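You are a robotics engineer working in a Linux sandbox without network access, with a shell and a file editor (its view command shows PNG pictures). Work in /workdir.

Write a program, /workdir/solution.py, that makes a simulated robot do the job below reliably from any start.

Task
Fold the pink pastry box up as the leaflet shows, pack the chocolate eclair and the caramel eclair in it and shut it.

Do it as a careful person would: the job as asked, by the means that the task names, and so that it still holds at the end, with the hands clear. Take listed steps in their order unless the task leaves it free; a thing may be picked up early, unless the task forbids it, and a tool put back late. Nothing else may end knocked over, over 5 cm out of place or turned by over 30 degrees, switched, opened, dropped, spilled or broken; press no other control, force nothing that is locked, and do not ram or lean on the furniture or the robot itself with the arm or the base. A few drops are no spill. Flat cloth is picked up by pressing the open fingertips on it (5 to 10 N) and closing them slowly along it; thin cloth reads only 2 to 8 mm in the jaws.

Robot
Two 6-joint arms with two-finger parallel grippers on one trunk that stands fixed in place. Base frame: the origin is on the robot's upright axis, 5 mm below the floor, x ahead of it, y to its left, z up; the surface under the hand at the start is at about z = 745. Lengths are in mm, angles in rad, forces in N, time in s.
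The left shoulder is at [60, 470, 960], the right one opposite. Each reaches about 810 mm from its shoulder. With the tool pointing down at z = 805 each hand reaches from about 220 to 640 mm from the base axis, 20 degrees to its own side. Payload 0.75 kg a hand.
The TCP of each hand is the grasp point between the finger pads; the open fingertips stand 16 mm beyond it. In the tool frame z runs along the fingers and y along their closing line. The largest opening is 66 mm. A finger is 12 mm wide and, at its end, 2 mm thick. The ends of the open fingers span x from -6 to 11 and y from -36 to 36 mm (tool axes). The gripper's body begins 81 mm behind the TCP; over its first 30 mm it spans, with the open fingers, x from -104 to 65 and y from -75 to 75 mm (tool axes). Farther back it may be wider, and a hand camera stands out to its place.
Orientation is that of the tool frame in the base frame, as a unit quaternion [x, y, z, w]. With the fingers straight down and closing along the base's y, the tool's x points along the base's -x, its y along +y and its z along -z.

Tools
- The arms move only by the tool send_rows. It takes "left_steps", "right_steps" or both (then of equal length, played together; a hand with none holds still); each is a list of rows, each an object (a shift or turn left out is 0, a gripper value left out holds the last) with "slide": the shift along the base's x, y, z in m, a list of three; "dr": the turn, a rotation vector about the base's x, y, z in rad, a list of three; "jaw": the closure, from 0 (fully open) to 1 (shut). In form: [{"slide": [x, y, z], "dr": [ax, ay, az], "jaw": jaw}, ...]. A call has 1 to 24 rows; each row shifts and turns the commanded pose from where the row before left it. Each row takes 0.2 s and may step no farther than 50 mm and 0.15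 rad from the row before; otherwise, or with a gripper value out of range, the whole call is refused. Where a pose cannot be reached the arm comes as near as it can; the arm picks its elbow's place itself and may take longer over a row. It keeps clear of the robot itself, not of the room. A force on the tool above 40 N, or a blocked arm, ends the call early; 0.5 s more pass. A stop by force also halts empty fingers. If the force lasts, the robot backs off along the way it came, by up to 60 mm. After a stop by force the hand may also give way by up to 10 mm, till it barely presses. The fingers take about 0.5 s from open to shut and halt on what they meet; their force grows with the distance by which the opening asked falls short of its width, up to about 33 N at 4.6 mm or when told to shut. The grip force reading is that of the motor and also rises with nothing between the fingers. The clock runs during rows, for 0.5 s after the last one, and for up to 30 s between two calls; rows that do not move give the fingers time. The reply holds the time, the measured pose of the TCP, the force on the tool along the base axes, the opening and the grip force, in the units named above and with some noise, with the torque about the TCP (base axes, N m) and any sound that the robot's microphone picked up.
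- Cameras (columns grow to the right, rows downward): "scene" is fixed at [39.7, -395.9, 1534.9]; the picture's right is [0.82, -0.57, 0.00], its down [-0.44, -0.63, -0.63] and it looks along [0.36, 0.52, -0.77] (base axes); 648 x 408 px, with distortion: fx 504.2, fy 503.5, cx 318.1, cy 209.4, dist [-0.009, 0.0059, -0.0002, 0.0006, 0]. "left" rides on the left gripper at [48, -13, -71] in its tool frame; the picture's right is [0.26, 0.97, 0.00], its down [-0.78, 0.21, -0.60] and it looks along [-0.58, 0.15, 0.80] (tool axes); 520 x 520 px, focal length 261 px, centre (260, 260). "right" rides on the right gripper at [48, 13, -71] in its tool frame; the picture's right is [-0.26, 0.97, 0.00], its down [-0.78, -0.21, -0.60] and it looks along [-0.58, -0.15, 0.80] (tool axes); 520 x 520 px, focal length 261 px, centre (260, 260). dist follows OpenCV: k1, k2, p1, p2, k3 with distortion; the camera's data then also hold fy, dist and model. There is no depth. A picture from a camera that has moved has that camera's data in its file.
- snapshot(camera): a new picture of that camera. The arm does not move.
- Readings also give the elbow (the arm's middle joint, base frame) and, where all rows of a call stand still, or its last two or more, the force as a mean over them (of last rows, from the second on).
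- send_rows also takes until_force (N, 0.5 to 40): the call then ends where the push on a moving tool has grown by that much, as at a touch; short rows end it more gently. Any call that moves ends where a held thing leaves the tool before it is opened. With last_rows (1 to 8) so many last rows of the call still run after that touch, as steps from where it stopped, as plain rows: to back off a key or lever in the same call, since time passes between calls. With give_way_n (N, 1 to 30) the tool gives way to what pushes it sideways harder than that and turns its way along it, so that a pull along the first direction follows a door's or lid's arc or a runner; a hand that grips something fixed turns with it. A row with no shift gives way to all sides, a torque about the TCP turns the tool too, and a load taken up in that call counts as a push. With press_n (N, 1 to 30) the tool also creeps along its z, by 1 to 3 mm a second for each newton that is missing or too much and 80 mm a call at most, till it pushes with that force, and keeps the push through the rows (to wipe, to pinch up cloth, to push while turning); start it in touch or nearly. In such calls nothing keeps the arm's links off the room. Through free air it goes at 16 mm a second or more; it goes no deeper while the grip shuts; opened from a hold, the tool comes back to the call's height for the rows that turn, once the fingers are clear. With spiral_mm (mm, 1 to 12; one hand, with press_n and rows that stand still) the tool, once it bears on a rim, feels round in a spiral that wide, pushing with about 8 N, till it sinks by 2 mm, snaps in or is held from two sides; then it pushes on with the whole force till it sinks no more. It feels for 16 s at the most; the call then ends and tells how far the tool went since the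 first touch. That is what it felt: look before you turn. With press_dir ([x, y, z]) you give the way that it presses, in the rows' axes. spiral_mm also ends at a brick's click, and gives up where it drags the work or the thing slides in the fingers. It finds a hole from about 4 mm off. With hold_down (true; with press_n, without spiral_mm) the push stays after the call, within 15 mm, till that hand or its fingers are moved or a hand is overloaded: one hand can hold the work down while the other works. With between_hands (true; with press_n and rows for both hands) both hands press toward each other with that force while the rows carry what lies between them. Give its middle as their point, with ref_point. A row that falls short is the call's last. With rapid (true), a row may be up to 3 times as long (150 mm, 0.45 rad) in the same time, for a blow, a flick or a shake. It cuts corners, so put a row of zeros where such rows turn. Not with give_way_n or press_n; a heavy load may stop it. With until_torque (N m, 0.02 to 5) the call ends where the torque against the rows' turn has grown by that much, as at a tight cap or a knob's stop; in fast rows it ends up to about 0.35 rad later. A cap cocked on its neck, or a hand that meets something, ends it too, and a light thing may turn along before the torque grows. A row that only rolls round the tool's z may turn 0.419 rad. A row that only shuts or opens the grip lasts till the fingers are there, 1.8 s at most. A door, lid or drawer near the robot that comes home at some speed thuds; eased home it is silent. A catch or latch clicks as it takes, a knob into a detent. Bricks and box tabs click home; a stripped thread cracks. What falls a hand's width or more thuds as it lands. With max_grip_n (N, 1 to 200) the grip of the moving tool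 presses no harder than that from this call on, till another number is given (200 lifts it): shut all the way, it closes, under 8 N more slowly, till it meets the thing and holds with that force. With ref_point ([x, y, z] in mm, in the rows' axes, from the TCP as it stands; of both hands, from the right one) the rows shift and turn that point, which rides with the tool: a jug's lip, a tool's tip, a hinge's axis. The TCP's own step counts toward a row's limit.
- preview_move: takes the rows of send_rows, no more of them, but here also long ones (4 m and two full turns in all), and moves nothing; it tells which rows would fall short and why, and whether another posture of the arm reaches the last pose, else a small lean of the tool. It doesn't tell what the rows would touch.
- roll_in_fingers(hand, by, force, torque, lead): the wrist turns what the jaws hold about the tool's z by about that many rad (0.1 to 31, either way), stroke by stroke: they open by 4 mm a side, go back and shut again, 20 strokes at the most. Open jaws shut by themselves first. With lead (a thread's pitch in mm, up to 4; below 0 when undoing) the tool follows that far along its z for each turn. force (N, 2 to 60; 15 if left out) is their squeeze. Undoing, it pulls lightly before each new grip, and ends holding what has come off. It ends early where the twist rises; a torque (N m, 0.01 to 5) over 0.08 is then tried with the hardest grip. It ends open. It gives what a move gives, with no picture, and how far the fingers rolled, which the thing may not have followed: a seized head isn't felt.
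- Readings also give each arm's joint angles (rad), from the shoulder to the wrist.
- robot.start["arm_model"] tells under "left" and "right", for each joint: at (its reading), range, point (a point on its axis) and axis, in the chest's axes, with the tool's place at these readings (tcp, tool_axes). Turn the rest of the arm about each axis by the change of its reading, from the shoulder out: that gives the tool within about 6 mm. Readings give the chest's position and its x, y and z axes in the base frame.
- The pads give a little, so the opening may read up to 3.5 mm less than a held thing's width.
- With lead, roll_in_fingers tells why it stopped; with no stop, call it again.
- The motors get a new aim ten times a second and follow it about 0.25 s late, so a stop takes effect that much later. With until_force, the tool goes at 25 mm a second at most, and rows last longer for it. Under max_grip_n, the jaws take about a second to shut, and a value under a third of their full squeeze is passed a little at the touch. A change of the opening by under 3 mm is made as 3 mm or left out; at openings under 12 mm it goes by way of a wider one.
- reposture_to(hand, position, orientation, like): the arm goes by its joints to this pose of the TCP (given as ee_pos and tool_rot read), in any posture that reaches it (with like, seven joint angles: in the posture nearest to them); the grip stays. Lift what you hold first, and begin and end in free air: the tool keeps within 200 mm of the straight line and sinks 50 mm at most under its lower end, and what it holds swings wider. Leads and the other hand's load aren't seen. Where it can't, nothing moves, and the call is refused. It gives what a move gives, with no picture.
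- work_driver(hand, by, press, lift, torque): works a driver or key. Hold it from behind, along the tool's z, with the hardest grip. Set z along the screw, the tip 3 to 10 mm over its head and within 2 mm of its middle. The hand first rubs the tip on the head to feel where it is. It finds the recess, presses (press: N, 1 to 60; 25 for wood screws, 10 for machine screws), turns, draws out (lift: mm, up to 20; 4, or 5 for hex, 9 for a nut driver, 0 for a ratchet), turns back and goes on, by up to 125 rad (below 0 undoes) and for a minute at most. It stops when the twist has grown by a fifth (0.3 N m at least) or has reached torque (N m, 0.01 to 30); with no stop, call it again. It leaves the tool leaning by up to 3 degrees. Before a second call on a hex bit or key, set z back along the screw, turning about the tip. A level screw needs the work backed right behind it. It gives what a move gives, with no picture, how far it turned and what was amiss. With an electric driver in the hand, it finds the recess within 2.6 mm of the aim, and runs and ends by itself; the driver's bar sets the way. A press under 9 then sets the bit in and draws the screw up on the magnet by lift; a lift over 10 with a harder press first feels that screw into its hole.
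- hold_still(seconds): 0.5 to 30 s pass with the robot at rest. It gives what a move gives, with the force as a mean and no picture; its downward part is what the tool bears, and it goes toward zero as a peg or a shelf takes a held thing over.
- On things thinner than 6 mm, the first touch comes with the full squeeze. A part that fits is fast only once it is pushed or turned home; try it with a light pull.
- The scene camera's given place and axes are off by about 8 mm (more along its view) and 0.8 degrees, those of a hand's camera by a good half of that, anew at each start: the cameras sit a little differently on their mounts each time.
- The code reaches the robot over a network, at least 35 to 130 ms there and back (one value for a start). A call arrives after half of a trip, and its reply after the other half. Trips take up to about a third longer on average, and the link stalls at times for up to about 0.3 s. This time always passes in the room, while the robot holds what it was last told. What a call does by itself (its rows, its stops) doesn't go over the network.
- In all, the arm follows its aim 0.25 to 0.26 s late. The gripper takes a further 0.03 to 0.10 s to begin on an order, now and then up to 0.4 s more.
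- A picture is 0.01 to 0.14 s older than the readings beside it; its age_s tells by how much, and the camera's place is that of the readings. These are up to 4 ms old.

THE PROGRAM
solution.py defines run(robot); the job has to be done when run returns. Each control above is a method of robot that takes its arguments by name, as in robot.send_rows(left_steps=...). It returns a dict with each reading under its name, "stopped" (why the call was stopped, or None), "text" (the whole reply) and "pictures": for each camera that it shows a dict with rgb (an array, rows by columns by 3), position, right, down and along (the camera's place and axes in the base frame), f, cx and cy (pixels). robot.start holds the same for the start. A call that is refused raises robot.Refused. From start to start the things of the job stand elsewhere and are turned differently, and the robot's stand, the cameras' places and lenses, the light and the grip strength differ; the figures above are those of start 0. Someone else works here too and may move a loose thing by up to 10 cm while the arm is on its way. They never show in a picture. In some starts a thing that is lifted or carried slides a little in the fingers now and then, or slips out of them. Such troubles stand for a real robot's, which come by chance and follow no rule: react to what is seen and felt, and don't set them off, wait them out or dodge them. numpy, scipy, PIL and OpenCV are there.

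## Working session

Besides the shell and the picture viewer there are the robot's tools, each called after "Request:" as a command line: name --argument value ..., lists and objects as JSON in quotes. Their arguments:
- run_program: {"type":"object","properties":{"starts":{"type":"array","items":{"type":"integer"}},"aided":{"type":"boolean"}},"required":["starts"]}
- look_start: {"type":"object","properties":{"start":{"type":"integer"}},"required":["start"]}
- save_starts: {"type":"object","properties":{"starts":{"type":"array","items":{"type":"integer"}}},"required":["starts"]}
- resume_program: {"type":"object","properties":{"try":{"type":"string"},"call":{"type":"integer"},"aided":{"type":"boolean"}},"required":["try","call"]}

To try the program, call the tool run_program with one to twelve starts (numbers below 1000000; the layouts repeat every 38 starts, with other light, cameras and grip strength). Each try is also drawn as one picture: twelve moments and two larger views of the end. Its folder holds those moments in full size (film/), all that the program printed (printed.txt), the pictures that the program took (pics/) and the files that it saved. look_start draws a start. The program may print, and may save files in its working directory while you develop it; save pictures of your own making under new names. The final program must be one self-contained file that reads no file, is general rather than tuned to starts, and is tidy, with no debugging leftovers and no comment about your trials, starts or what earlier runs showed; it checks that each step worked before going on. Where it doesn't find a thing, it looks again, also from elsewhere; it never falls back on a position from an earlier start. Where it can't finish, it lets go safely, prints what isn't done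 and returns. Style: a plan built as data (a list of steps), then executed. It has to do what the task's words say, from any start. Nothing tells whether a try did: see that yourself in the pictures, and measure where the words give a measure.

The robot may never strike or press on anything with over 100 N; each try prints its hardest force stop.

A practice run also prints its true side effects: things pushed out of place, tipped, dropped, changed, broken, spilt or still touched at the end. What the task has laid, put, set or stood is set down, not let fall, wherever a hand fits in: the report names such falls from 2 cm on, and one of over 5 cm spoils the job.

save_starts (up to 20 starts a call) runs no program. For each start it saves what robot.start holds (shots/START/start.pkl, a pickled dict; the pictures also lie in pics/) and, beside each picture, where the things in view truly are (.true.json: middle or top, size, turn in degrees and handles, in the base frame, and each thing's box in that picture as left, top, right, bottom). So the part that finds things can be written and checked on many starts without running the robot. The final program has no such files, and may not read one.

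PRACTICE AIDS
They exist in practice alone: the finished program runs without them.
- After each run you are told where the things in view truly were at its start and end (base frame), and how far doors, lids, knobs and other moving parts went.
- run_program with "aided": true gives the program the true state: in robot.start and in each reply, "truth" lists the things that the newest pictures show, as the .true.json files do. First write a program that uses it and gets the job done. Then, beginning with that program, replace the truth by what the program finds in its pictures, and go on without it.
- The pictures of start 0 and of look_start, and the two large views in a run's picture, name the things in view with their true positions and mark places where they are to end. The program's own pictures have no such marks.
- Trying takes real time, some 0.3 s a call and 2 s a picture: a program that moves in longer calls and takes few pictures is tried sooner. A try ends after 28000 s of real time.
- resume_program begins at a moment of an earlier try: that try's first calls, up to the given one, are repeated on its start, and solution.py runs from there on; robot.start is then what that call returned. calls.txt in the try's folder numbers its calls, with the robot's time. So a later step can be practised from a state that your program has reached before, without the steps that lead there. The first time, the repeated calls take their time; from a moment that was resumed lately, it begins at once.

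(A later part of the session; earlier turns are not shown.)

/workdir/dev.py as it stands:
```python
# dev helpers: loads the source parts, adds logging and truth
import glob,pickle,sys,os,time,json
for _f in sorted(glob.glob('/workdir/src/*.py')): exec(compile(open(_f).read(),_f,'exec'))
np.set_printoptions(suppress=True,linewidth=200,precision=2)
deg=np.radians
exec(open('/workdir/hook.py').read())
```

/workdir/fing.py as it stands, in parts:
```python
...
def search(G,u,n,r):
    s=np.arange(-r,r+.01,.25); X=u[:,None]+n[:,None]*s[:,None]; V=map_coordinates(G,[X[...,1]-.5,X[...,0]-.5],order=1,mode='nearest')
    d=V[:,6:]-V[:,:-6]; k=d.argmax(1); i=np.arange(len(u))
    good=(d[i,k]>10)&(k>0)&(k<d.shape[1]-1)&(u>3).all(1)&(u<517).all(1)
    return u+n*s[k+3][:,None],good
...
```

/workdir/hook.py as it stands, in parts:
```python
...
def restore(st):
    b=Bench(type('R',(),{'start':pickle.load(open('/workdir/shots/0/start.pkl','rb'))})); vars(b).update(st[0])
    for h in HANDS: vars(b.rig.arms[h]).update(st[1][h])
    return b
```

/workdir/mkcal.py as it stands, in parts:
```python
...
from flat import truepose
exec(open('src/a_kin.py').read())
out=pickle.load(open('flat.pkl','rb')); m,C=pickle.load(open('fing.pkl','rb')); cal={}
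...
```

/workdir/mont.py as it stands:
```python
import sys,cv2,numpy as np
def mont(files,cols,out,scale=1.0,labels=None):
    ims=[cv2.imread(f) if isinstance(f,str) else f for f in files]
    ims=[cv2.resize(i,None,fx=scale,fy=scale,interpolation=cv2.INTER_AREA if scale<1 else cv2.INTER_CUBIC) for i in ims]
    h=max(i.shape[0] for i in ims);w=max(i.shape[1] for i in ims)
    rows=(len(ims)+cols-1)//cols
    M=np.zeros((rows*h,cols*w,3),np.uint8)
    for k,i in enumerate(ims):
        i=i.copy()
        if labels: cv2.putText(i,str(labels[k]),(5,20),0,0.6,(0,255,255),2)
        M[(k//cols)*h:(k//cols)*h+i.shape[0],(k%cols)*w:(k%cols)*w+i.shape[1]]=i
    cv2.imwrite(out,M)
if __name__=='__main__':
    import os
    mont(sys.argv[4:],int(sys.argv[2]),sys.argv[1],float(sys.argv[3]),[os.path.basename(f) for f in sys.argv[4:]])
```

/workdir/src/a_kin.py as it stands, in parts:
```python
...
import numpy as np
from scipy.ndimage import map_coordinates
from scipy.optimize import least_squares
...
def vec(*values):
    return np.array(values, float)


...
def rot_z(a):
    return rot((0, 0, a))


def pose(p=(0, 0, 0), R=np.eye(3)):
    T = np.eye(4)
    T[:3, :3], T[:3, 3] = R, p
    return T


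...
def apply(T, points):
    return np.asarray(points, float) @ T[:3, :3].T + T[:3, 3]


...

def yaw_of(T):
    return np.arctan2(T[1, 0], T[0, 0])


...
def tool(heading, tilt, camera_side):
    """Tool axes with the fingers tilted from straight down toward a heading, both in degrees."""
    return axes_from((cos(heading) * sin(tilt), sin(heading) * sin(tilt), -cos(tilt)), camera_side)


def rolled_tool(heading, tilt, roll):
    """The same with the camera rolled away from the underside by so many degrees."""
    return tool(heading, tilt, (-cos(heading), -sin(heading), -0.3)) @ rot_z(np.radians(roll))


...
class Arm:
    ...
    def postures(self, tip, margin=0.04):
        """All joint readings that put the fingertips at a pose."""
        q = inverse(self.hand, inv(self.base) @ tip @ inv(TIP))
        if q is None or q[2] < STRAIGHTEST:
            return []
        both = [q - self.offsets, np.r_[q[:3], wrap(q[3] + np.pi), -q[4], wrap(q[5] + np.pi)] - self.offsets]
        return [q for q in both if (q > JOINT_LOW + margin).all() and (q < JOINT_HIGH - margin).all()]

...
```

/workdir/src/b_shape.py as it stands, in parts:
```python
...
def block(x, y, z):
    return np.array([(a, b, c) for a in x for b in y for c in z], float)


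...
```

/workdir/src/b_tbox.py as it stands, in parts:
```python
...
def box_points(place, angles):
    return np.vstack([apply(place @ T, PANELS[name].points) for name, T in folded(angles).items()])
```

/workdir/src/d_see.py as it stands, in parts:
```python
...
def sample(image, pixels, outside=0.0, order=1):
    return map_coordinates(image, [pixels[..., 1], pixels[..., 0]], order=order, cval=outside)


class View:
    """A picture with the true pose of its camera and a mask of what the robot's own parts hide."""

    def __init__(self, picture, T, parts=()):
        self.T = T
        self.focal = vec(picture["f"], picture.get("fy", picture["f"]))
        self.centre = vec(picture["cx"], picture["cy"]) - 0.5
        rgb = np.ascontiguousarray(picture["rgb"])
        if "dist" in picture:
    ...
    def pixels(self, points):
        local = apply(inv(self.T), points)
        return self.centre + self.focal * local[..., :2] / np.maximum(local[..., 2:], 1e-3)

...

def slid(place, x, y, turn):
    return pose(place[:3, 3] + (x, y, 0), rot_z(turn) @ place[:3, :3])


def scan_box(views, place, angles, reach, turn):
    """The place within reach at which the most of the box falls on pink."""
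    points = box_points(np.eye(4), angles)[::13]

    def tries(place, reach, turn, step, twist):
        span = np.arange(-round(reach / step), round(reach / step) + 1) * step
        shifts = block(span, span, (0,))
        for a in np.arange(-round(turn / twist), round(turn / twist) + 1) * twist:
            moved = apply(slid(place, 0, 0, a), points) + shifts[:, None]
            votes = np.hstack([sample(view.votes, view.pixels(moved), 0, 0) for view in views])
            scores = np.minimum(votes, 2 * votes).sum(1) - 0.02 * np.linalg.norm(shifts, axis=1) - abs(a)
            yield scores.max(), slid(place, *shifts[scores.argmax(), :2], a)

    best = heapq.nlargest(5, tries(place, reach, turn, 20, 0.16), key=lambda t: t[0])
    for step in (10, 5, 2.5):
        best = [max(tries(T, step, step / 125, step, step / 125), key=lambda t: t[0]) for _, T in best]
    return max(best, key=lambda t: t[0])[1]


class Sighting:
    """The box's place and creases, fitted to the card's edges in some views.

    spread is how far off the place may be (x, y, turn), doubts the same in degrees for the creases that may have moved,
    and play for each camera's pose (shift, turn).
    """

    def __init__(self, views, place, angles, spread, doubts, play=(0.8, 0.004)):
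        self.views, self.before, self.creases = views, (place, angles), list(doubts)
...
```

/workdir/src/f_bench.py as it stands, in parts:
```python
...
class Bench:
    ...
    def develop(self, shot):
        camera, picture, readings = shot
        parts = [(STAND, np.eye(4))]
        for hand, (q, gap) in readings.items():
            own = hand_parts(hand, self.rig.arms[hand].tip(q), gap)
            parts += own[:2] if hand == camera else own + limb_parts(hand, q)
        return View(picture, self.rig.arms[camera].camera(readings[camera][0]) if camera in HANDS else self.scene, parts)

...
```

Request:
run_program --starts '[36,2,28,17]'

```text
start 36: the program ran to its end; ended at 140 s after 80 calls; force stops 0; side effects: none; picture: runs/056_start36/film.png
truly, at the start (base frame, mm): pink pastry box middle [356.0, 6.0, 735.0], turned -98.0 degrees; chocolate eclair middle [464.0, -342.0, 750.0], turned 168.0 degrees; pink pastry box inside top [360.0, 6.0, 736.0], turned -98.0 degrees; caramel eclair middle [477.0, -267.0, 750.0], turned 172.0 degrees; pink pastry box front wall middle [278.0, 16.0, 735.0], turned to 0.0 degrees (shut 90.0, open 0.0); pink pastry box back wall middle [435.0, -4.0, 735.0], turned to -0.0 degrees (shut 90.0, open 0.0); pink pastry box left outer wall middle [371.0, 116.0, 735.0], turned to -0.0 degrees (shut 90.0, open 0.0); pink pastry box left front ear middle [293.0, 118.0, 735.0], turned to -0.0 degrees (shut 90.0, open 0.0); pink pastry box left back ear middle [447.0, 97.0, 735.0], turned to 0.0 degrees (shut 90.0, open 0.0); pink pastry box right outer wall middle [341.0, -104.0, 735.0], turned to -0.0 degrees (shut 90.0, open 0.0); pink pastry box left wall top middle [375.0, 147.0, 735.0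], turned to -0.0 degrees (shut 90.0, open 0.0); pink pastry box right front ear middle [266.0, -85.0, 735.0], turned to -0.0 degrees (shut 90.0, open 0.0); pink pastry box right back ear middle [420.0, -106.0, 735.0], turned to 0.0 degrees (shut 90.0, open 0.0); pink pastry box right wall top middle [337.0, -135.0, 735.0], turned to -0.0 degrees (shut 90.0, open 0.0); pink pastry box left inner wall middle [379.0, 176.0, 735.0], turned to -0.0 degrees (shut 90.0, open 0.0); pink pastry box lid middle [511.0, -15.0, 735.0], turned to -0.0 degrees (shut 90.0, open 0.0)
truly, at the end (base frame, mm): pink pastry box middle [356.0, 6.0, 735.0], turned -98.0 degrees; chocolate eclair middle [464.0, -342.0, 750.0], turned 168.0 degrees; pink pastry box inside top [360.0, 6.0, 736.0], turned -98.0 degrees; caramel eclair middle [477.0, -267.0, 750.0], turned 172.0 degrees; white eclair tray middle [471.0, -304.0, 737.0], turned 80.0 degrees; pink pastry box right back ear middle [420.0, -106.0, 735.0], turned to 0.0 degrees (shut 90.0, open 0.0); pink pastry box right inner wall middle [333.0, -164.0, 735.0], turned to -0.0 degrees (shut 90.0, open 0.0); pink pastry box right lid wing middle [500.0, -106.0, 735.0], turned to 0.0 degrees (shut 90.0, open 0.0); pink pastry box right wall top middle [337.0, -135.0, 735.0], turned to -0.0 degrees (shut 90.0, open 0.0); pink pastry box right outer wall middle [341.0, -104.0, 735.0], turned to -0.0 degrees (shut 90.0, open 0.0); pink pastry box left inner wall middle [379.0, 176.0, 735.0], turned to -0.0 degrees (shut 90.0, open 0.0); pink pastry box back wall middle [435.0, -4.0, 735.0], turned to -0.0 degrees (shut 90.0, open 0.0); pink pastry box right front ear middle [266.0, -85.0, 735.0], turned to -0.0 degrees (shut 90.0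, open 0.0); pink pastry box lid middle [511.0, -15.0, 735.0], turned to -0.0 degrees (shut 90.0, open 0.0); pink pastry box left wall top middle [375.0, 147.0, 735.0], turned to -0.0 degrees (shut 90.0, open 0.0); pink pastry box left front ear middle [293.0, 118.0, 735.0], turned to -0.0 degrees (shut 90.0, open 0.0)
truly, parts that move: pink pastry box front wall turns from 90 (shut) to 0 (open) degrees: 0 at the start, 0 to 0 on the way, 0 at the end; pink pastry box back wall turns from 90 (shut) to 0 (open) degrees: -0 at the start, -0 to -0 on the way, -0 at the end; pink pastry box left outer wall turns from 90 (shut) to 0 (open) degrees: -0 at the start, -0 to -0 on the way, -0 at the end; pink pastry box left front ear turns from 90 (shut) to 0 (open) degrees: -0 at the start, -0 to -0 on the way, -0 at the end; pink pastry box left back ear turns from 90 (shut) to 0 (open) degrees: 0 at the start, 0 to 0 on the way, 0 at the end; pink pastry box right outer wall turns from 90 (shut) to 0 (open) degrees: -0 at the start, -0 to -0 on the way, -0 at the end; pink pastry box left wall top turns from 90 (shut) to 0 (open) degrees: -0 at the start, -0 to -0 on the way, -0 at the end; pink pastry box right front ear turns from 90 (shut) to 0 (open) degrees: -0 at the start, -0 to -0 on the way, -0 at the end

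start 2: the program ran to its end; ended at 141 s after 76 calls; force stops 0; side effects: none; picture: runs/056_start2/film.png
truly, at the start (base frame, mm): pink pastry box middle [500.0, 240.0, 741.0], turned 51.0 degrees; chocolate eclair middle [527.0, -102.0, 756.0], turned 46.0 degrees; pink pastry box inside top [497.0, 243.0, 742.0], turned 51.0 degrees; caramel eclair middle [584.0, -152.0, 756.0], turned 50.0 degrees; pink pastry box back wall middle [439.0, 290.0, 741.0], turned to -0.0 degrees (shut 90.0, open 0.0); pink pastry box lid middle [379.0, 339.0, 741.0], turned to -0.0 degrees (shut 90.0, open 0.0); pink pastry box right back ear middle [505.0, 368.0, 741.0], turned to 0.0 degrees (shut 90.0, open 0.0); pink pastry box right lid wing middle [437.0, 411.0, 741.0], turned to 0.0 degrees (shut 90.0, open 0.0); pink pastry box left back ear middle [376.0, 210.0, 741.0], turned to 0.0 degrees (shut 90.0, open 0.0); pink pastry box left lid wing middle [321.0, 268.0, 741.0], turned to 0.0 degrees (shut 90.0, open 0.0); pink pastry box tuck flap middle [322.0, 386.0, 741.0], turned to -0.0 degrees (shut 90.0, open 0.0); pink pastry box right outer wall middle [571.0, 326.0, 741.0], turned to -0.0 degrees (shut 90.0, open 0.0); pink pastry box left outer wall middle [430.0, 154.0, 741.0], turned to -0.0 degrees (shut 90.0, open 0.0); pink pastry box right wall top middle [590.0, 350.0, 741.0], turned to -0.0 degrees (shut 90.0, open 0.0); pink pastry box front wall middle [561.0, 190.0, 741.0], turned to 0.0 degrees (shut 90.0, open 0.0); pink pastry box left wall top middle [411.0, 130.0, 741.0], turned to -0.0 degrees (shut 90.0, open 0.0)
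truly, at the end (base frame, mm): pink pastry box middle [500.0, 240.0, 741.0], turned 51.0 degrees; chocolate eclair middle [527.0, -102.0, 756.0], turned 46.0 degrees; pink pastry box inside top [497.0, 243.0, 742.0], turned 51.0 degrees; caramel eclair middle [584.0, -152.0, 756.0], turned 50.0 degrees; pink pastry box left lid wing middle [321.0, 268.0, 741.0], turned to 0.0 degrees (shut 90.0, open 0.0); white eclair tray middle [556.0, -127.0, 743.0], turned -42.0 degrees; pink pastry box lid middle [379.0, 339.0, 741.0], turned to -0.0 degrees (shut 90.0, open 0.0); pink pastry box tuck flap middle [322.0, 386.0, 741.0], turned to -0.0 degrees (shut 90.0, open 0.0); pink pastry box left back ear middle [376.0, 210.0, 741.0], turned to 0.0 degrees (shut 90.0, open 0.0); pink pastry box back wall middle [439.0, 290.0, 741.0], turned to -0.0 degrees (shut 90.0, open 0.0); pink pastry box right lid wing middle [437.0, 411.0, 741.0], turned to 0.0 degrees (shut 90.0, open 0.0); pink pastry box left outer wall middle [430.0, 154.0, 741.0], turned to -0.0 degrees (shut 90.0, open 0.0); pink pastry box left wall top middle [411.0, 130.0, 741.0], turned to -0.0 degrees (shut 90.0, open 0.0); pink pastry box right back ear middle [505.0, 368.0, 741.0], turned to 0.0 degrees (shut 90.0, open 0.0); pink pastry box left inner wall middle [392.0, 107.0, 741.0], turned to -0.0 degrees (shut 90.0, open 0.0); pink pastry box right outer wall middle [571.0, 326.0, 741.0], turned to -0.0 degrees (shut 90.0, open 0.0)
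truly, parts that move: pink pastry box back wall turns from 90 (shut) to 0 (open) degrees: -0 at the start, -0 to -0 on the way, -0 at the end; pink pastry box lid turns from 90 (shut) to 0 (open) degrees: -0 at the start, -0 to -0 on the way, -0 at the end; pink pastry box right back ear turns from 90 (shut) to 0 (open) degrees: 0 at the start, 0 to 0 on the way, 0 at the end; pink pastry box right lid wing turns from 90 (shut) to 0 (open) degrees: 0 at the start, 0 to 0 on the way, 0 at the end; pink pastry box left back ear turns from 90 (shut) to 0 (open) degrees: 0 at the start, 0 to 0 on the way, 0 at the end; pink pastry box left lid wing turns from 90 (shut) to 0 (open) degrees: 0 at the start, 0 to 0 on the way, 0 at the end; pink pastry box tuck flap turns from 90 (shut) to 0 (open) degrees: -0 at the start, -0 to -0 on the way, -0 at the end; pink pastry box right outer wall turns from 90 (shut) to 0 (open) degrees: -0 at the start, -0 to -0 on the way, -0 at the end

start 28: the program ran to its end; ended at 124 s after 67 calls; force stops 0; side effects: none; picture: runs/056_start28/film.png
truly, at the start (base frame, mm): pink pastry box middle [372.0, 339.0, 738.0], turned -54.0 degrees; chocolate eclair middle [461.0, -22.0, 753.0], turned -6.0 degrees; pink pastry box inside top [375.0, 342.0, 740.0], turned -54.0 degrees; caramel eclair middle [456.0, -98.0, 753.0], turned -2.0 degrees; pink pastry box left back ear middle [374.0, 468.0, 738.0], turned to 0.0 degrees (shut 90.0, open 0.0); pink pastry box back wall middle [436.0, 386.0, 738.0], turned to -0.0 degrees (shut 90.0, open 0.0); pink pastry box left outer wall middle [306.0, 429.0, 738.0], turned to -0.0 degrees (shut 90.0, open 0.0); pink pastry box left wall top middle [288.0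, 454.0, 738.0], turned to -0.0 degrees (shut 90.0, open 0.0); pink pastry box left lid wing middle [444.0, 506.0, 738.0], turned to 0.0 degrees (shut 90.0, open 0.0); pink pastry box left inner wall middle [270.0, 478.0, 738.0], turned to -0.0 degrees (shut 90.0, open 0.0); pink pastry box left front ear middle [249.0, 376.0, 738.0], turned to -0.0 degrees (shut 90.0, open 0.0); small cake middle [608.0, -705.0, 772.0], turned -76.0 degrees; pink pastry box front wall middle [308.0, 293.0, 738.0], turned to 0.0 degrees (shut 90.0, open 0.0); pink pastry box lid middle [498.0, 432.0, 738.0], turned to -0.0 degrees (shut 90.0, open 0.0); pink pastry box right back ear middle [495.0, 302.0, 738.0], turned to 0.0 degrees (shut 90.0, open 0.0); pink pastry box right outer wall middle [437.0, 250.0, 738.0], turned to -0.0 degrees (shut 90.0, open 0.0)
truly, at the end (base frame, mm): pink pastry box middle [372.0, 339.0, 738.0], turned -54.0 degrees; chocolate eclair middle [461.0, -22.0, 753.0], turned -6.0 degrees; pink pastry box inside top [375.0, 342.0, 740.0], turned -54.0 degrees; caramel eclair middle [456.0, -98.0, 753.0], turned -2.0 degrees; white eclair tray middle [459.0, -60.0, 741.0], turned -94.0 degrees; pink pastry box front wall middle [308.0, 293.0, 738.0], turned to 0.0 degrees (shut 90.0, open 0.0); pink pastry box left front ear middle [249.0, 376.0, 738.0], turned to -0.0 degrees (shut 90.0, open 0.0); pink pastry box right front ear middle [369.0, 211.0, 738.0], turned to -0.0 degrees (shut 90.0, open 0.0); pink pastry box left outer wall middle [306.0, 429.0, 738.0], turned to -0.0 degrees (shut 90.0, open 0.0); pink pastry box right outer wall middle [437.0, 250.0, 738.0], turned to -0.0 degrees (shut 90.0, open 0.0); pink pastry box back wall middle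 [436.0, 386.0, 738.0], turned to -0.0 degrees (shut 90.0, open 0.0); pink pastry box left wall top middle [288.0, 454.0, 738.0], turned to -0.0 degrees (shut 90.0, open 0.0); pink pastry box right wall top middle [455.0, 225.0, 738.0], turned to -0.0 degrees (shut 90.0, open 0.0); pink pastry box left back ear middle [374.0, 468.0, 738.0], turned to 0.0 degrees (shut 90.0, open 0.0); pink pastry box left inner wall middle [270.0, 478.0, 738.0], turned to -0.0 degrees (shut 90.0, open 0.0); pink pastry box right back ear middle [495.0, 302.0, 738.0], turned to 0.0 degrees (shut 90.0, open 0.0)
truly, parts that move: pink pastry box left back ear turns from 90 (shut) to 0 (open) degrees: 0 at the start, 0 to 0 on the way, 0 at the end; pink pastry box back wall turns from 90 (shut) to 0 (open) degrees: -0 at the start, -0 to -0 on the way, -0 at the end; pink pastry box left outer wall turns from 90 (shut) to 0 (open) degrees: -0 at the start, -0 to -0 on the way, -0 at the end; pink pastry box left wall top turns from 90 (shut) to 0 (open) degrees: -0 at the start, -0 to -0 on the way, -0 at the end; pink pastry box left lid wing turns from 90 (shut) to 0 (open) degrees: 0 at the start, 0 to 0 on the way, 0 at the end; pink pastry box left inner wall turns from 90 (shut) to 0 (open) degrees: -0 at the start, -0 to -0 on the way, -0 at the end; pink pastry box left front ear turns from 90 (shut) to 0 (open) degrees: -0 at the start, -0 to -0 on the way, -0 at the end; pink pastry box front wall turns from 90 (shut) to 0 (open) degrees: 0 at the start, 0 to 0 on the way, 0 at the end

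start 17: the program ran to its end; ended at 154 s after 85 calls; force stops 0; side effects: none; picture: runs/056_start17/film.png
truly, at the start (base frame, mm): pink pastry box middle [386.0, 147.0, 744.0], turned -75.0 degrees; chocolate eclair middle [409.0, -290.0, 759.0], turned 84.0 degrees; pink pastry box inside top [390.0, 149.0, 745.0], turned -75.0 degrees; caramel eclair middle [484.0, -295.0, 759.0], turned 88.0 degrees; pink pastry box front wall middle [310.0, 126.0, 744.0], turned to 0.0 degrees (shut 90.0, open 0.0); white eclair tray middle [447.0, -293.0, 746.0], turned -4.0 degrees; pink pastry box left front ear middle [284.0, 225.0, 744.0], turned to -0.0 degrees (shut 90.0, open 0.0); pink pastry box right front ear middle [339.0, 28.0, 744.0], turned to -0.0 degrees (shut 90.0, open 0.0); pink pastry box left outer wall middle [356.0, 254.0, 744.0], turned to -0.0 degrees (shut 90.0, open 0.0); pink pastry box right outer wall middle [416.0, 40.0, 744.0], turned to -0.0 degrees (shut 90.0, open 0.0); pink pastry box back wall middle [462.0, 169.0, 744.0], turned to -0.0 degrees (shut 90.0, open 0.0); pink pastry box left wall top middle [348.0, 284.0, 744.0], turned to -0.0 degrees (shut 90.0, open 0.0); pink pastry box right wall top middle [424.0, 11.0, 744.0], turned to -0.0 degrees (shut 90.0, open 0.0); pink pastry box left back ear middle [434.0, 267.0, 744.0], turned to 0.0 degrees (shut 90.0, open 0.0); pink pastry box left inner wall middle [340.0, 313.0, 744.0], turned to -0.0 degrees (shut 90.0, open 0.0); pink pastry box right back ear middle [488.0, 70.0, 744.0], turned to 0.0 degrees (shut 90.0, open 0.0)
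truly, at the end (base frame, mm): pink pastry box middle [386.0, 147.0, 744.0], turned -75.0 degrees; chocolate eclair middle [409.0, -290.0, 759.0], turned 84.0 degrees; pink pastry box inside top [390.0, 149.0, 745.0], turned -75.0 degrees; caramel eclair middle [484.0, -295.0, 759.0], turned 88.0 degrees; white eclair tray middle [447.0, -293.0, 746.0], turned -4.0 degrees; pink pastry box left inner wall middle [340.0, 313.0, 744.0], turned to -0.0 degrees (shut 90.0, open 0.0); pink pastry box left wall top middle [348.0, 284.0, 744.0], turned to -0.0 degrees (shut 90.0, open 0.0); pink pastry box left outer wall middle [356.0, 254.0, 744.0], turned to -0.0 degrees (shut 90.0, open 0.0); pink pastry box left front ear middle [284.0, 225.0, 744.0], turned to -0.0 degrees (shut 90.0, open 0.0); pink pastry box left back ear middle [434.0, 267.0, 744.0], turned to 0.0 degrees (shut 90.0, open 0.0); pink pastry box right inner wall middle [432.0, -18.0, 744.0], turned to -0.0 degrees (shut 90.0, open 0.0); pink pastry box right wall top middle [424.0, 11.0, 744.0], turned to -0.0 degrees (shut 90.0, open 0.0); pink pastry box front wall middle [310.0, 126.0, 744.0], turned to 0.0 degrees (shut 90.0, open 0.0); pink pastry box back wall middle [462.0, 169.0, 744.0], turned to -0.0 degrees (shut 90.0, open 0.0); pink pastry box left lid wing middle [513.0, 278.0, 744.0], turned to 0.0 degrees (shut 90.0, open 0.0); pink pastry box right outer wall middle [416.0, 40.0, 744.0], turned to -0.0 degrees (shut 90.0, open 0.0)
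truly, parts that move: pink pastry box front wall turns from 90 (shut) to 0 (open) degrees: 0 at the start, 0 to 0 on the way, 0 at the end; pink pastry box left front ear turns from 90 (shut) to 0 (open) degrees: -0 at the start, -0 to -0 on the way, -0 at the end; pink pastry box right front ear turns from 90 (shut) to 0 (open) degrees: -0 at the start, -0 to -0 on the way, -0 at the end; pink pastry box left outer wall turns from 90 (shut) to 0 (open) degrees: -0 at the start, -0 to -0 on the way, -0 at the end; pink pastry box right outer wall turns from 90 (shut) to 0 (open) degrees: -0 at the start, -0 to -0 on the way, -0 at the end; pink pastry box back wall turns from 90 (shut) to 0 (open) degrees: -0 at the start, -0 to -0 on the way, -0 at the end; pink pastry box left wall top turns from 90 (shut) to 0 (open) degrees: -0 at the start, -0 to -0 on the way, -0 at the end; pink pastry box right wall top turns from 90 (shut) to 0 (open) degrees: -0 at the start, -0 to -0 on the way, -0 at the end
```

```bash
cd /workdir && tail -n 5 runs/056_*/out.txt; cat > t1.py <<'E'
from lay import *
L=pickle.load(open('runs/056_start36/log.pkl','rb')); cal=pickle.load(open('cal.pkl','rb'))
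for st in [x[1] for x in L if x[0]=='state']:
  b=restore(st)
  for h in HANDS:
    a=Arm(h); vars(a).update(cal[36,h]); s=-SIDE[h]; E=[]
    for p,R in (((s*170,-24,0),tool(90+90*s,12,(0,-1,0))),((s*90,165,5),tool(90+90*s,50,(0,-1,0))),((s*24,-51,32),tool(90+90*s,45,(-s,0,1))),((s*85,60,110),tool(90+90*s,90,(0,0,-1))),((s*300,60,10),tool(0,0,(s,0,0))),((s*30,-15,3),rolled_tool(90+80*s,41,-90*s))):
        q=a.postures(cal[36]@pose(p,R))[0]; E.append((apply(inv(b.place),b.rig.arms[h].tip(q)[:3,3])-p).round(1))
    pr(h,*E)
E
python3 t1.py; python3 mont.py v/a.png 8 0.4 $(ls runs/056_start28/pics/*.png | head -40)
```

```text
==> runs/056_start17/out.txt <==
go
[383.2 124.86 745 ] -74.95885377191628
72.3 [386.89 146.26 741.77] -74.27603471844004 [12] [-17.72 -0.68 8.12 59.61 -11.5 -16.63] [-7.27 -11.57 -2.17 27.36 1.27 39.7 ]
142.0 [387.41 146.58 740.9 ] -74.26636911525331 [12, 13] [-19.12 -0.41 8.47 60.43 -12.36 -17.61] [-8.55 -9.65 -4.42 26.99 1.87 37.11]

==> runs/056_start2/out.txt <==
go
[497.7 240.02 745 ] 48.13337397179044
the right camera's views of the flat box disagree
63.2 [498.34 243.85 737.94] 51.50782289718794 [] [-18.44 -2.58 11.2 27.35 12.86 -0.19] [36.46 -0.56 -3.08 -69.77 -46.46 -32.23]
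129.1 [499.12 244.53 735.62] 51.70570948845578 [12] [-18.97 -0.75 10.03 27.9 10.72 1.42] [34.43 3.46 -5.68 -70.35 -48.81 -42.96]

==> runs/056_start28/out.txt <==
go
[375.2 333.01 745 ] -53.712093445895995
63.8 [378.62 334.85 736.32] -54.242238123144986 [10] [-10.9 -2.77 1.05 62.61 -41.37 31.02] [-18.87 -1.4 -4.06 27.33 17.79 24.11]
the left camera's views of the flat box disagree
111.9 [378.46 334.75 735.91] -54.32340164500802 [10] [-7.42 -4.88 -0.77 61.6 -41.96 35.38] [-18.84 -1.56 -2.04 27.87 16.84 24.91]

==> runs/056_start36/out.txt <==
go
[368.09 -4.85 745 ] -95.92381466066742
66.9 [355.21 10.27 732.75] -97.40570189735779 [11] [12.68 -4.31 -2.91 -59.74 14.79 7.16] [-5.91 -15.09 -2.86 42.69 -4.38 25.37]
128.4 [354.36 10 733.12] -97.51848960865938 [11, 14] [14.72 -2.89 -3.07 -60.29 14.8 9.02] [-4.81 -16.76 2.39 46.72 -5.45 26.82]
left [-0 0.3 -0.2] [0.6 0.8 0.6] [0 0.2 -0.2] [0.4 0.5 0.3] [0.3 0.5 0.3] [0.1 0.3 -0.1]
right [-0.1 -0.1 -0.2] [-1 -0.2 -0.4] [-0.1 -0.7 -0 ] [-0.6 -0.2 -0.3] [-0.4 0.4 -0.4] [-0.3 -0.7 -0.1]
left [0.3 0.2 -0.1] [1 0.6 0.6] [0.3 0.1 -0.2] [0.9 0.3 0.3] [0.7 0.4 0.3] [0.4 0.2 -0.1]
right [0.8 1.1 -0.1] [-1.4 1.1 1.1] [1.2 0.6 -0.6] [-0.5 0.9 0.3] [-0.3 1.4 0.5] [1 0.7 -0.4]
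```

View /workdir/v/a.png

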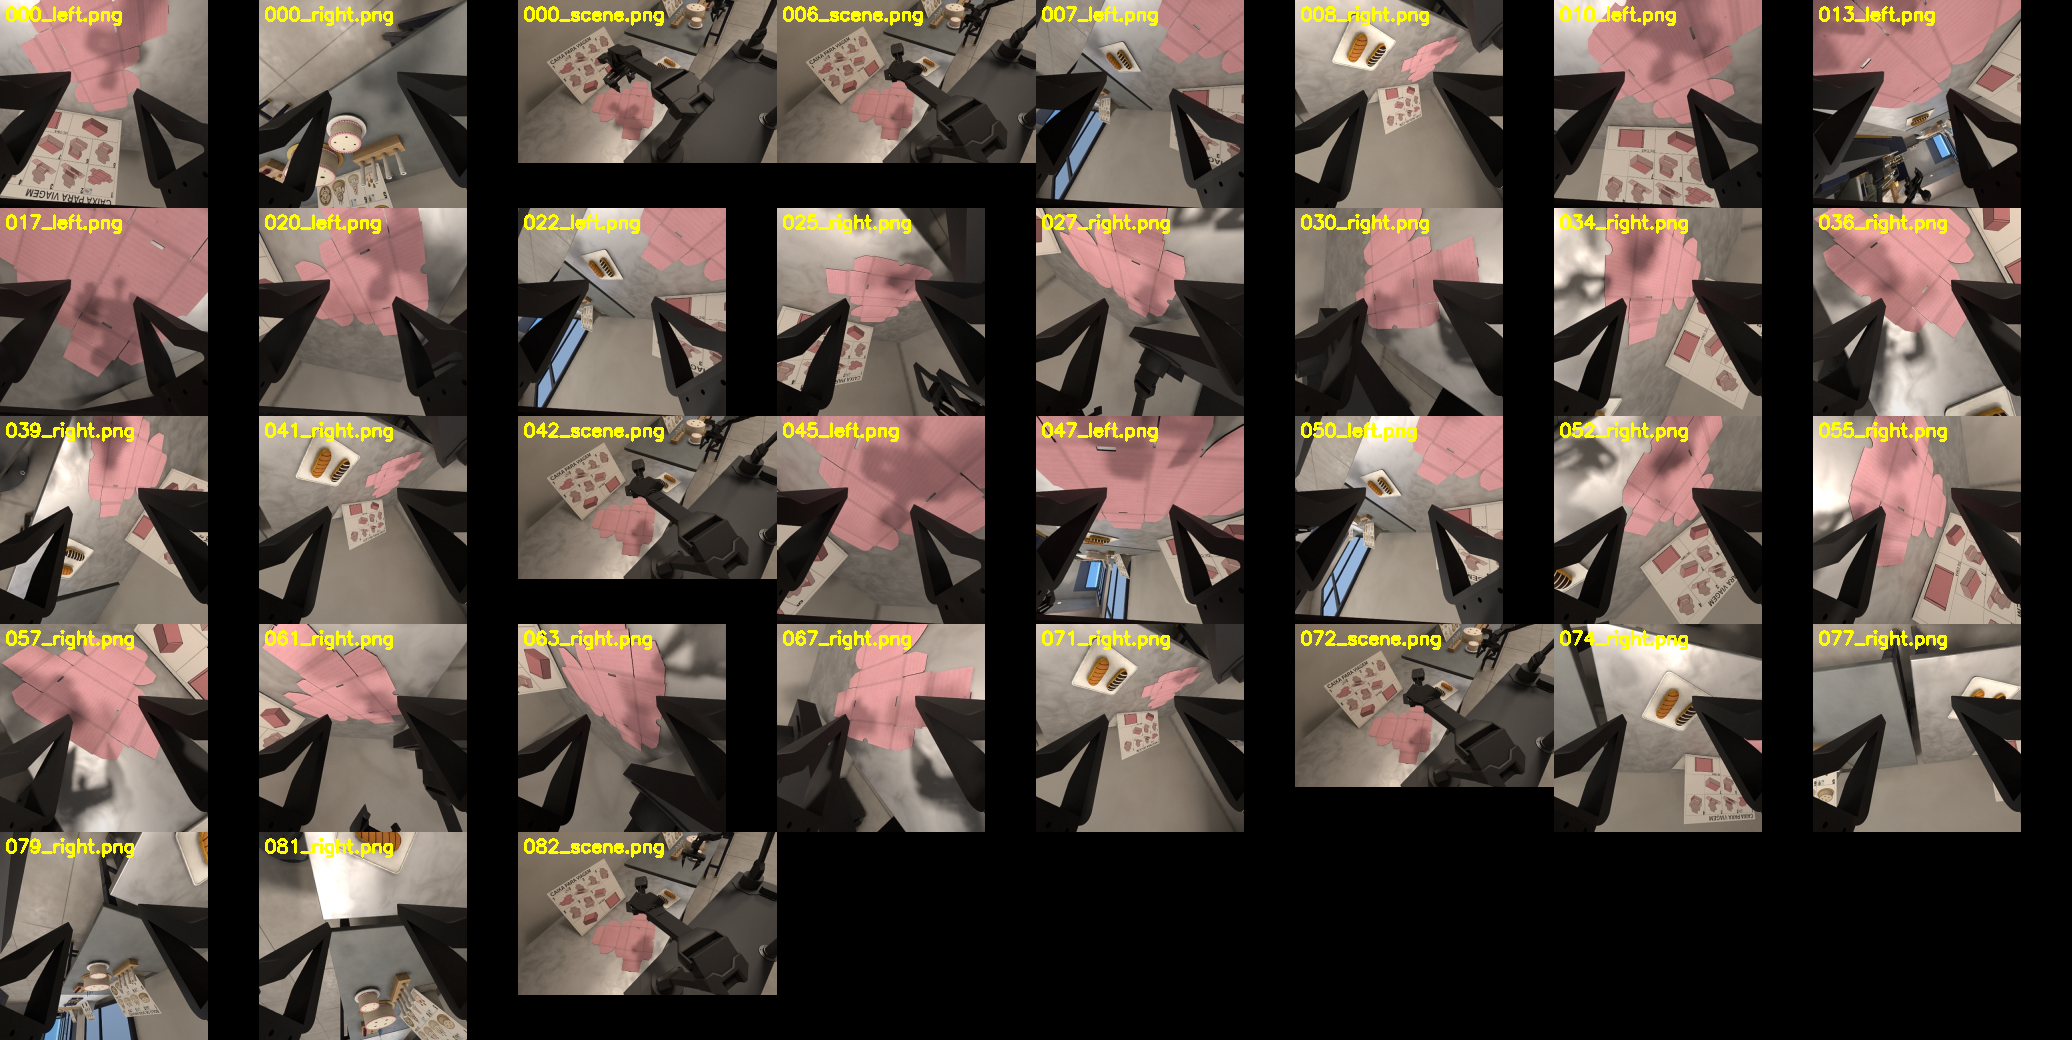

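```bash
cd /workdir && cat > t1.py <<'E'
from lay import *
from mont import mont
import warnings; warnings.simplefilter('ignore')
T=[]
X,Y=np.meshgrid(np.arange(800,150,-4.),np.arange(620,-620,-4.),indexing='ij')
for s in(2,17,28,36):
  L=pickle.load(open(f'runs/056_start{s}/log.pkl','rb')); b=restore([x[1] for x in L if x[0]=='state'][-1])
  k=[i for i,x in enumerate(L) if x[0]=='state']; V=[b.develop(x[1]) for x in L[:k[0]]+L[k[1]+1:]]
  P=np.stack([X,Y,X*0+b.height],-1); G=[];C=[]
  for v in V:
    u=v.pixels(P); d=np.linalg.norm(P-v.T[:3,3],axis=-1); res=d*d/(v.T[2,3]-b.height)/v.focal[0]
    ok=(sample(v.hidden,u,1,0)==0)&(res<5)
    c=np.stack([sample(v.rgb[...,i],u) for i in range(3)],-1); c[~ok]=np.nan; C.append(c)
    l=np.log(c.mean(2)+20); G.append(np.stack([cv2.Sobel(l,-1,*a,ksize=3)/4 for a in((1,0),(0,1))],-1))
  n=(~np.isnan(np.array(G)[...,0])).sum(0)
  g=np.linalg.norm(np.nanmedian(G,0),axis=-1); e=np.dstack([np.clip(np.nan_to_num(g)*2000,0,255)]*3); e[n<2,2]+=80
  T+=[np.nan_to_num(np.nanmedian(C,0))[...,::-1].astype('u1'),np.clip(e,0,255).astype('u1')]
mont(T[::2]+T[1::2],4,'v/a.png',1.5)
E
python3 t1.py
```

```text
(no output)
```

View /workdir/v/a.png

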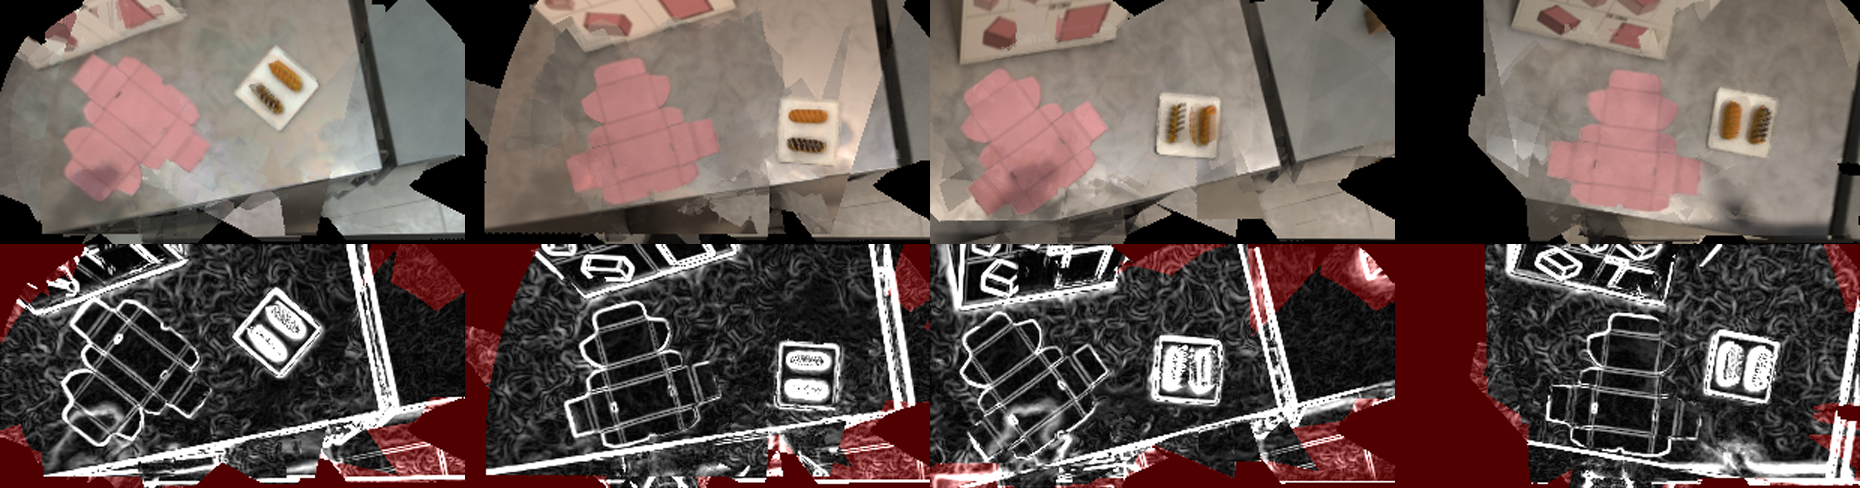

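```bash
cd /workdir && python3 - <<'E'
s=open('src/d_see.py').read()
a=s.index('def slid('); b=s.index('class Sighting')
s=s[:a]+'''def scan_box(views, place, angles, reach, turn):
    """The place within reach at which the most of the box falls on pink."""
    def score(points):
        votes = np.hstack([sample(view.votes, view.pixels(points), 0, 0) for view in views])
        return np.minimum(votes, 2 * votes).mean(1)

    return search(score, box_points(np.eye(4), angles)[::13], place, reach, turn, 20)[1]


'''+s[b:]
s=s.replace('''class View:''','''def search(score, points, place, reach, turn, step, halvings=3):
    """The best score of a thing's points as it slides and turns about a place, and where it is; from coarse to fine."""
    radius = np.sqrt((points[:, :2]**2).sum(1).mean())

    def tries(about, reach, turn, step):
        span = np.arange(-round(reach / step), round(reach / step) + 1) * step
        shifts, turns = block(span, span, (0,)), round(turn * radius / step)
        for a in np.arange(-turns, turns + 1) * step / radius:
            scores = score(apply(slid(about, 0, 0, a), points) + shifts[:, None])
            scores -= 5e-5 * (np.linalg.norm(shifts, axis=1) + radius * abs(a))
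            yield scores.max(), slid(about, *shifts[scores.argmax(), :2], a)

    best = heapq.nlargest(5, tries(place, reach, turn, step), key=lambda t: t[0])
    for fine in step / 2**np.arange(1, halvings + 1):
        best = [max(tries(T, 2 * fine, fine / radius, fine), key=lambda t: t[0]) for _, T in best]
    return max(best, key=lambda t: t[0])


class View:''')
open('src/d_see.py','w').write(s)
s=open('src/a_kin.py').read()
s=s.replace('''def yaw_of(T):''','''def slid(place, x, y, turn):
    return pose(place[:3, 3] + (x, y, 0), rot_z(turn) @ place[:3, :3])


def yaw_of(T):''')
s=s.replace('import map_coordinates','import distance_transform_edt, map_coordinates, minimum_filter')
open('src/a_kin.py','w').write(s)
E
cat > src/e_things.py <<'E'


# ---------------------------------------------------------------- seeing the eclairs, the tray and the table

ECLAIR = vec(101, 35, 25)
TRAY = vec(170, 160, 8)
TRAY_FLOOR = 4.0
CELL = 4.0


def sheet(size, step):
    """A grid of points over a rectangle."""
    return block(*(np.linspace(-s / 2, s / 2, 1 + int(np.ceil(s / step))) for s in size[:2]), (0,))


def find_eclair(views, kind, place, reach):
    """The pose of an eclair's middle, with x along it, within reach of a place at that height; or None."""
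    points = sheet(ECLAIR + 20, 4)
    depth = ECLAIR[1] / 2 - np.hypot(np.maximum(np.abs(points[:, 0]) - (ECLAIR[0] - ECLAIR[1]) / 2, 0), points[:, 1])
    body, icing = np.clip((depth + 2) / 4, -1, 1), depth > 8
    maps = []
    for view in views:
        red, green, blue = cv2.split(view.rgb)
        golden = green + 15 > 1.6 * (blue + 15)
        brown = (green < 60) & (red > 1.1 * green + 3) & (view.magenta < 32) & ~golden
        brown = cv2.morphologyEx(brown.astype(np.float32), cv2.MORPH_CLOSE, np.ones((7, 7)))
        maps.append([image * (1 - view.hidden) for image in (
            2 * np.maximum(golden, brown) - 1, (golden - brown) * (1 if kind == "caramel" else -1))])

    def score(points):
        total = 0
        for view, (shape, colour) in zip(views, maps):
            pixels = view.pixels(points)
            total += sample(shape, pixels) @ body / np.abs(body).sum() + 0.5 * sample(colour, pixels[:, icing]).mean(1)
        return total / len(views)

    best, found = search(score, points, place, reach, np.pi / 2, 12, 5)
    find_eclair.best = best
    return found if best > 0.75 else None


def find_tray(views, place, reach):
    """The tray's pose within reach of a place on the table, from its bright rim; or None."""
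    along = np.linspace(-0.42, 0.42, 14)
    rim = np.vstack([block((-0.5, 0.5), along, (0.8,)), block(along, (-0.5, 0.5), (0.8,))])
    points = np.vstack([rim * TRAY + (np.abs(rim) == 0.5) * np.sign(rim) * offset for offset in (-2, -6, 2, 6)])
    shades = [np.where(view.hidden > 0, np.nan, np.log(view.rgb.min(2) + 20)) for view in views]

    def score(points):
        inside, outside = np.split(np.array([sample(shade, view.pixels(points), np.nan) for view, shade in zip(views, shades)]), 2, 2)
        steps = np.clip((inside - outside) / 0.2, -1, 1)
        return np.nansum(steps, (0, 2)) / np.maximum(np.isfinite(steps).sum((0, 2)), len(rim) * len(views))

    best, found = search(score, points, place, reach, np.pi / 2, 7, 4)
    find_tray.best = best
    return found if best > 0.55 else None


class Table:
    """A map of the table top. Only edges in its plane fall on the same cells in all views; they bound the free part."""

    CORNER = vec(120, -700)

    def __init__(self, views, height, covered):
        ground = block(np.arange(0, 720, CELL), np.arange(0, 1400, CELL), (0,)).reshape(180, 350, 3) + (*self.CORNER, height)
        slopes, pink = [], 0
        for view in views:
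            pixels, ray = view.pixels(ground), ground - view.T[:3, 3]
            sharp = (sample(view.hidden, pixels, 1, 0) == 0) & ((ray**2).sum(2) < -6 * ray[..., 2] * view.focal[0])
            shade = np.where(sharp, np.log(sample(view.light, pixels) + 20), np.nan)
            slopes.append(np.dstack(np.gradient(shade)))
            pink = pink + (sample(view.magenta, pixels) > 35)
        slope = np.ma.median(np.ma.masked_invalid(slopes), 0)
        crisp = np.linalg.norm(slope.filled(0) - cv2.GaussianBlur(slope.filled(0), (0, 0), 2), axis=2)
        own = self.distances(np.vstack(covered)) < 16
        edges = cv2.dilate((((crisp > 0.028) | slope.mask[..., 0]) & ~own).astype(np.uint8), np.ones((3, 3)))
        _, labels, sizes, _ = cv2.connectedComponentsWithStats(edges)
        edges *= (sizes[:, 2:4].max(1) * CELL > 60)[labels]
        free = own.copy()
        for points in covered:
            sight_lines = np.linspace(self.cells(points.mean(0)), self.cells(ground), 80, dtype=np.float32)
            free |= sample(edges, sight_lines, 0, 0).max(0) == 0
        free = distance_transform_edt(distance_transform_edt(free) < 10) <= 10
        leaflet = ~free & (distance_transform_edt((pink < 2) | (self.distances(np.vstack(covered)) < 40)) * CELL < 90) & (ground[..., 0] > 380)
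        self.inland = (distance_transform_edt(free) - distance_transform_edt(~free)) * CELL
        self.room = (distance_transform_edt(~leaflet) - distance_transform_edt(leaflet)) * CELL
        self.edges = edges

    def cells(self, points):
        return (points[..., :2] - self.CORNER)[..., ::-1] / CELL

    def distances(self, points):
        """Each cell's distance from the nearest of the points."""
        empty = np.ones((180, 350), bool)
        columns, rows = np.clip(self.cells(points).round().astype(int), 0, (349, 179)).T
        empty[rows, columns] = False
        return distance_transform_edt(empty) * CELL
E
cat > t1.py <<'E'
from lay import *
from mont import mont
T=[]
for s in(2,17,28,36):
  L=pickle.load(open(f'runs/056_start{s}/log.pkl','rb')); b=restore([x[1] for x in L if x[0]=='state'][-1])
  k=[i for i,x in enumerate(L) if x[0]=='state']; V=[b.develop(x[1]) for x in L[:k[0]]+L[k[1]+1:]]
  for v in [V[k[0]-2]]+V[-5:]:
    t=time.time(); e=find_eclair([v],'caramel',pose((430,-200,b.height+16)),260); t1=time.time(); o=[s,round(find_eclair.best,2)]
    if e is not None:
      tr=find_tray([v],pose((*e[:2,3],b.height)),60); c=find_eclair([v],'chocolate',e,100); o+=[round(find_eclair.best,2),round(find_tray.best,2)]+[np.r_[x[:2,3],np.degrees(yaw_of(x))%180].round() for x in(e,c,tr) if x is not None]
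      if tr is not None: tray=tr
    pr(*o)
  t2=time.time(); M=Table(V,b.height,[box_points(b.place,{}),apply(tray,sheet(TRAY,8))]); print(t1-t,t2-t1,time.time()-t2)
  T.append(np.dstack([M.edges*255,(M.inland>0)*150,(M.room<0)*200]).astype('u1')[::-1,::-1])
mont(T,4,'v/a.png',1.2)
E
python3 t1.py
```

```text
2 1.46 0.95 0.96 [590 -145 50] [530 -98 50] [565 -120 140]
2 1.4 1.06 0.96 [587 -146 49] [530 -98 50] [562 -121 140]
2 1.39 0.39 0.91 [586 -145 48] [562 -120 140]
2 0.43
2 1.46 1.15 0.72 [586 -145 51] [528 -98 48] [555 -117 139]
2 1.4 0.4 0.88 [589 -146 51] [561 -119 139]
0.7701659202575684 0.368053674697876 0.5331411361694336
17 0.26
17 1.47 1.3 0.91 [486 -295 91] [411 -286 84] [449 -299 86]
17 1.46 1.41 0.79 [484 -295 88] [409 -290 84] [450 -294 176]
17 0.77 1.31 0.91 [475 -304 112] [408 -293 84] [449 -296 176]
17 1.42 1.25 0.49 [484 -296 88] [412 -292 85]
17 1.33 1.26 0.42 [487 -299 90] [415 -290 86]
0.7666170597076416 0.36615777015686035 0.5695738792419434
28 1.48 1.27 0.95 [458 -103 0] [464 -26 174] [464 -63 86]
28 1.47 1.04 0.75 [457 -105 179] [470 -29 175] [463 -65 86]
28 0.29
28 0.39
28 0.96 0.25 0.49 [460 -110 178]
28 1.41 0.41 0.43 [458 -101 177]
0.7960469722747803 0.3654813766479492 0.5813965797424316
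36 0.26
36 1.46 1.15 0.97 [476 -262 171] [463 -335 170] [472 -301 79]
36 1.43 1.31 0.81 [476 -263 172] [465 -335 167] [473 -300 80]
36 0.51
36 1.44 1.42 0.53 [478 -263 172] [464 -337 167]
36 1.45 1.31 0.61 [475 -260 171] [463 -337 167] [470 -304 80]
0.8799691200256348 0.41469883918762207 0.587357759475708
```

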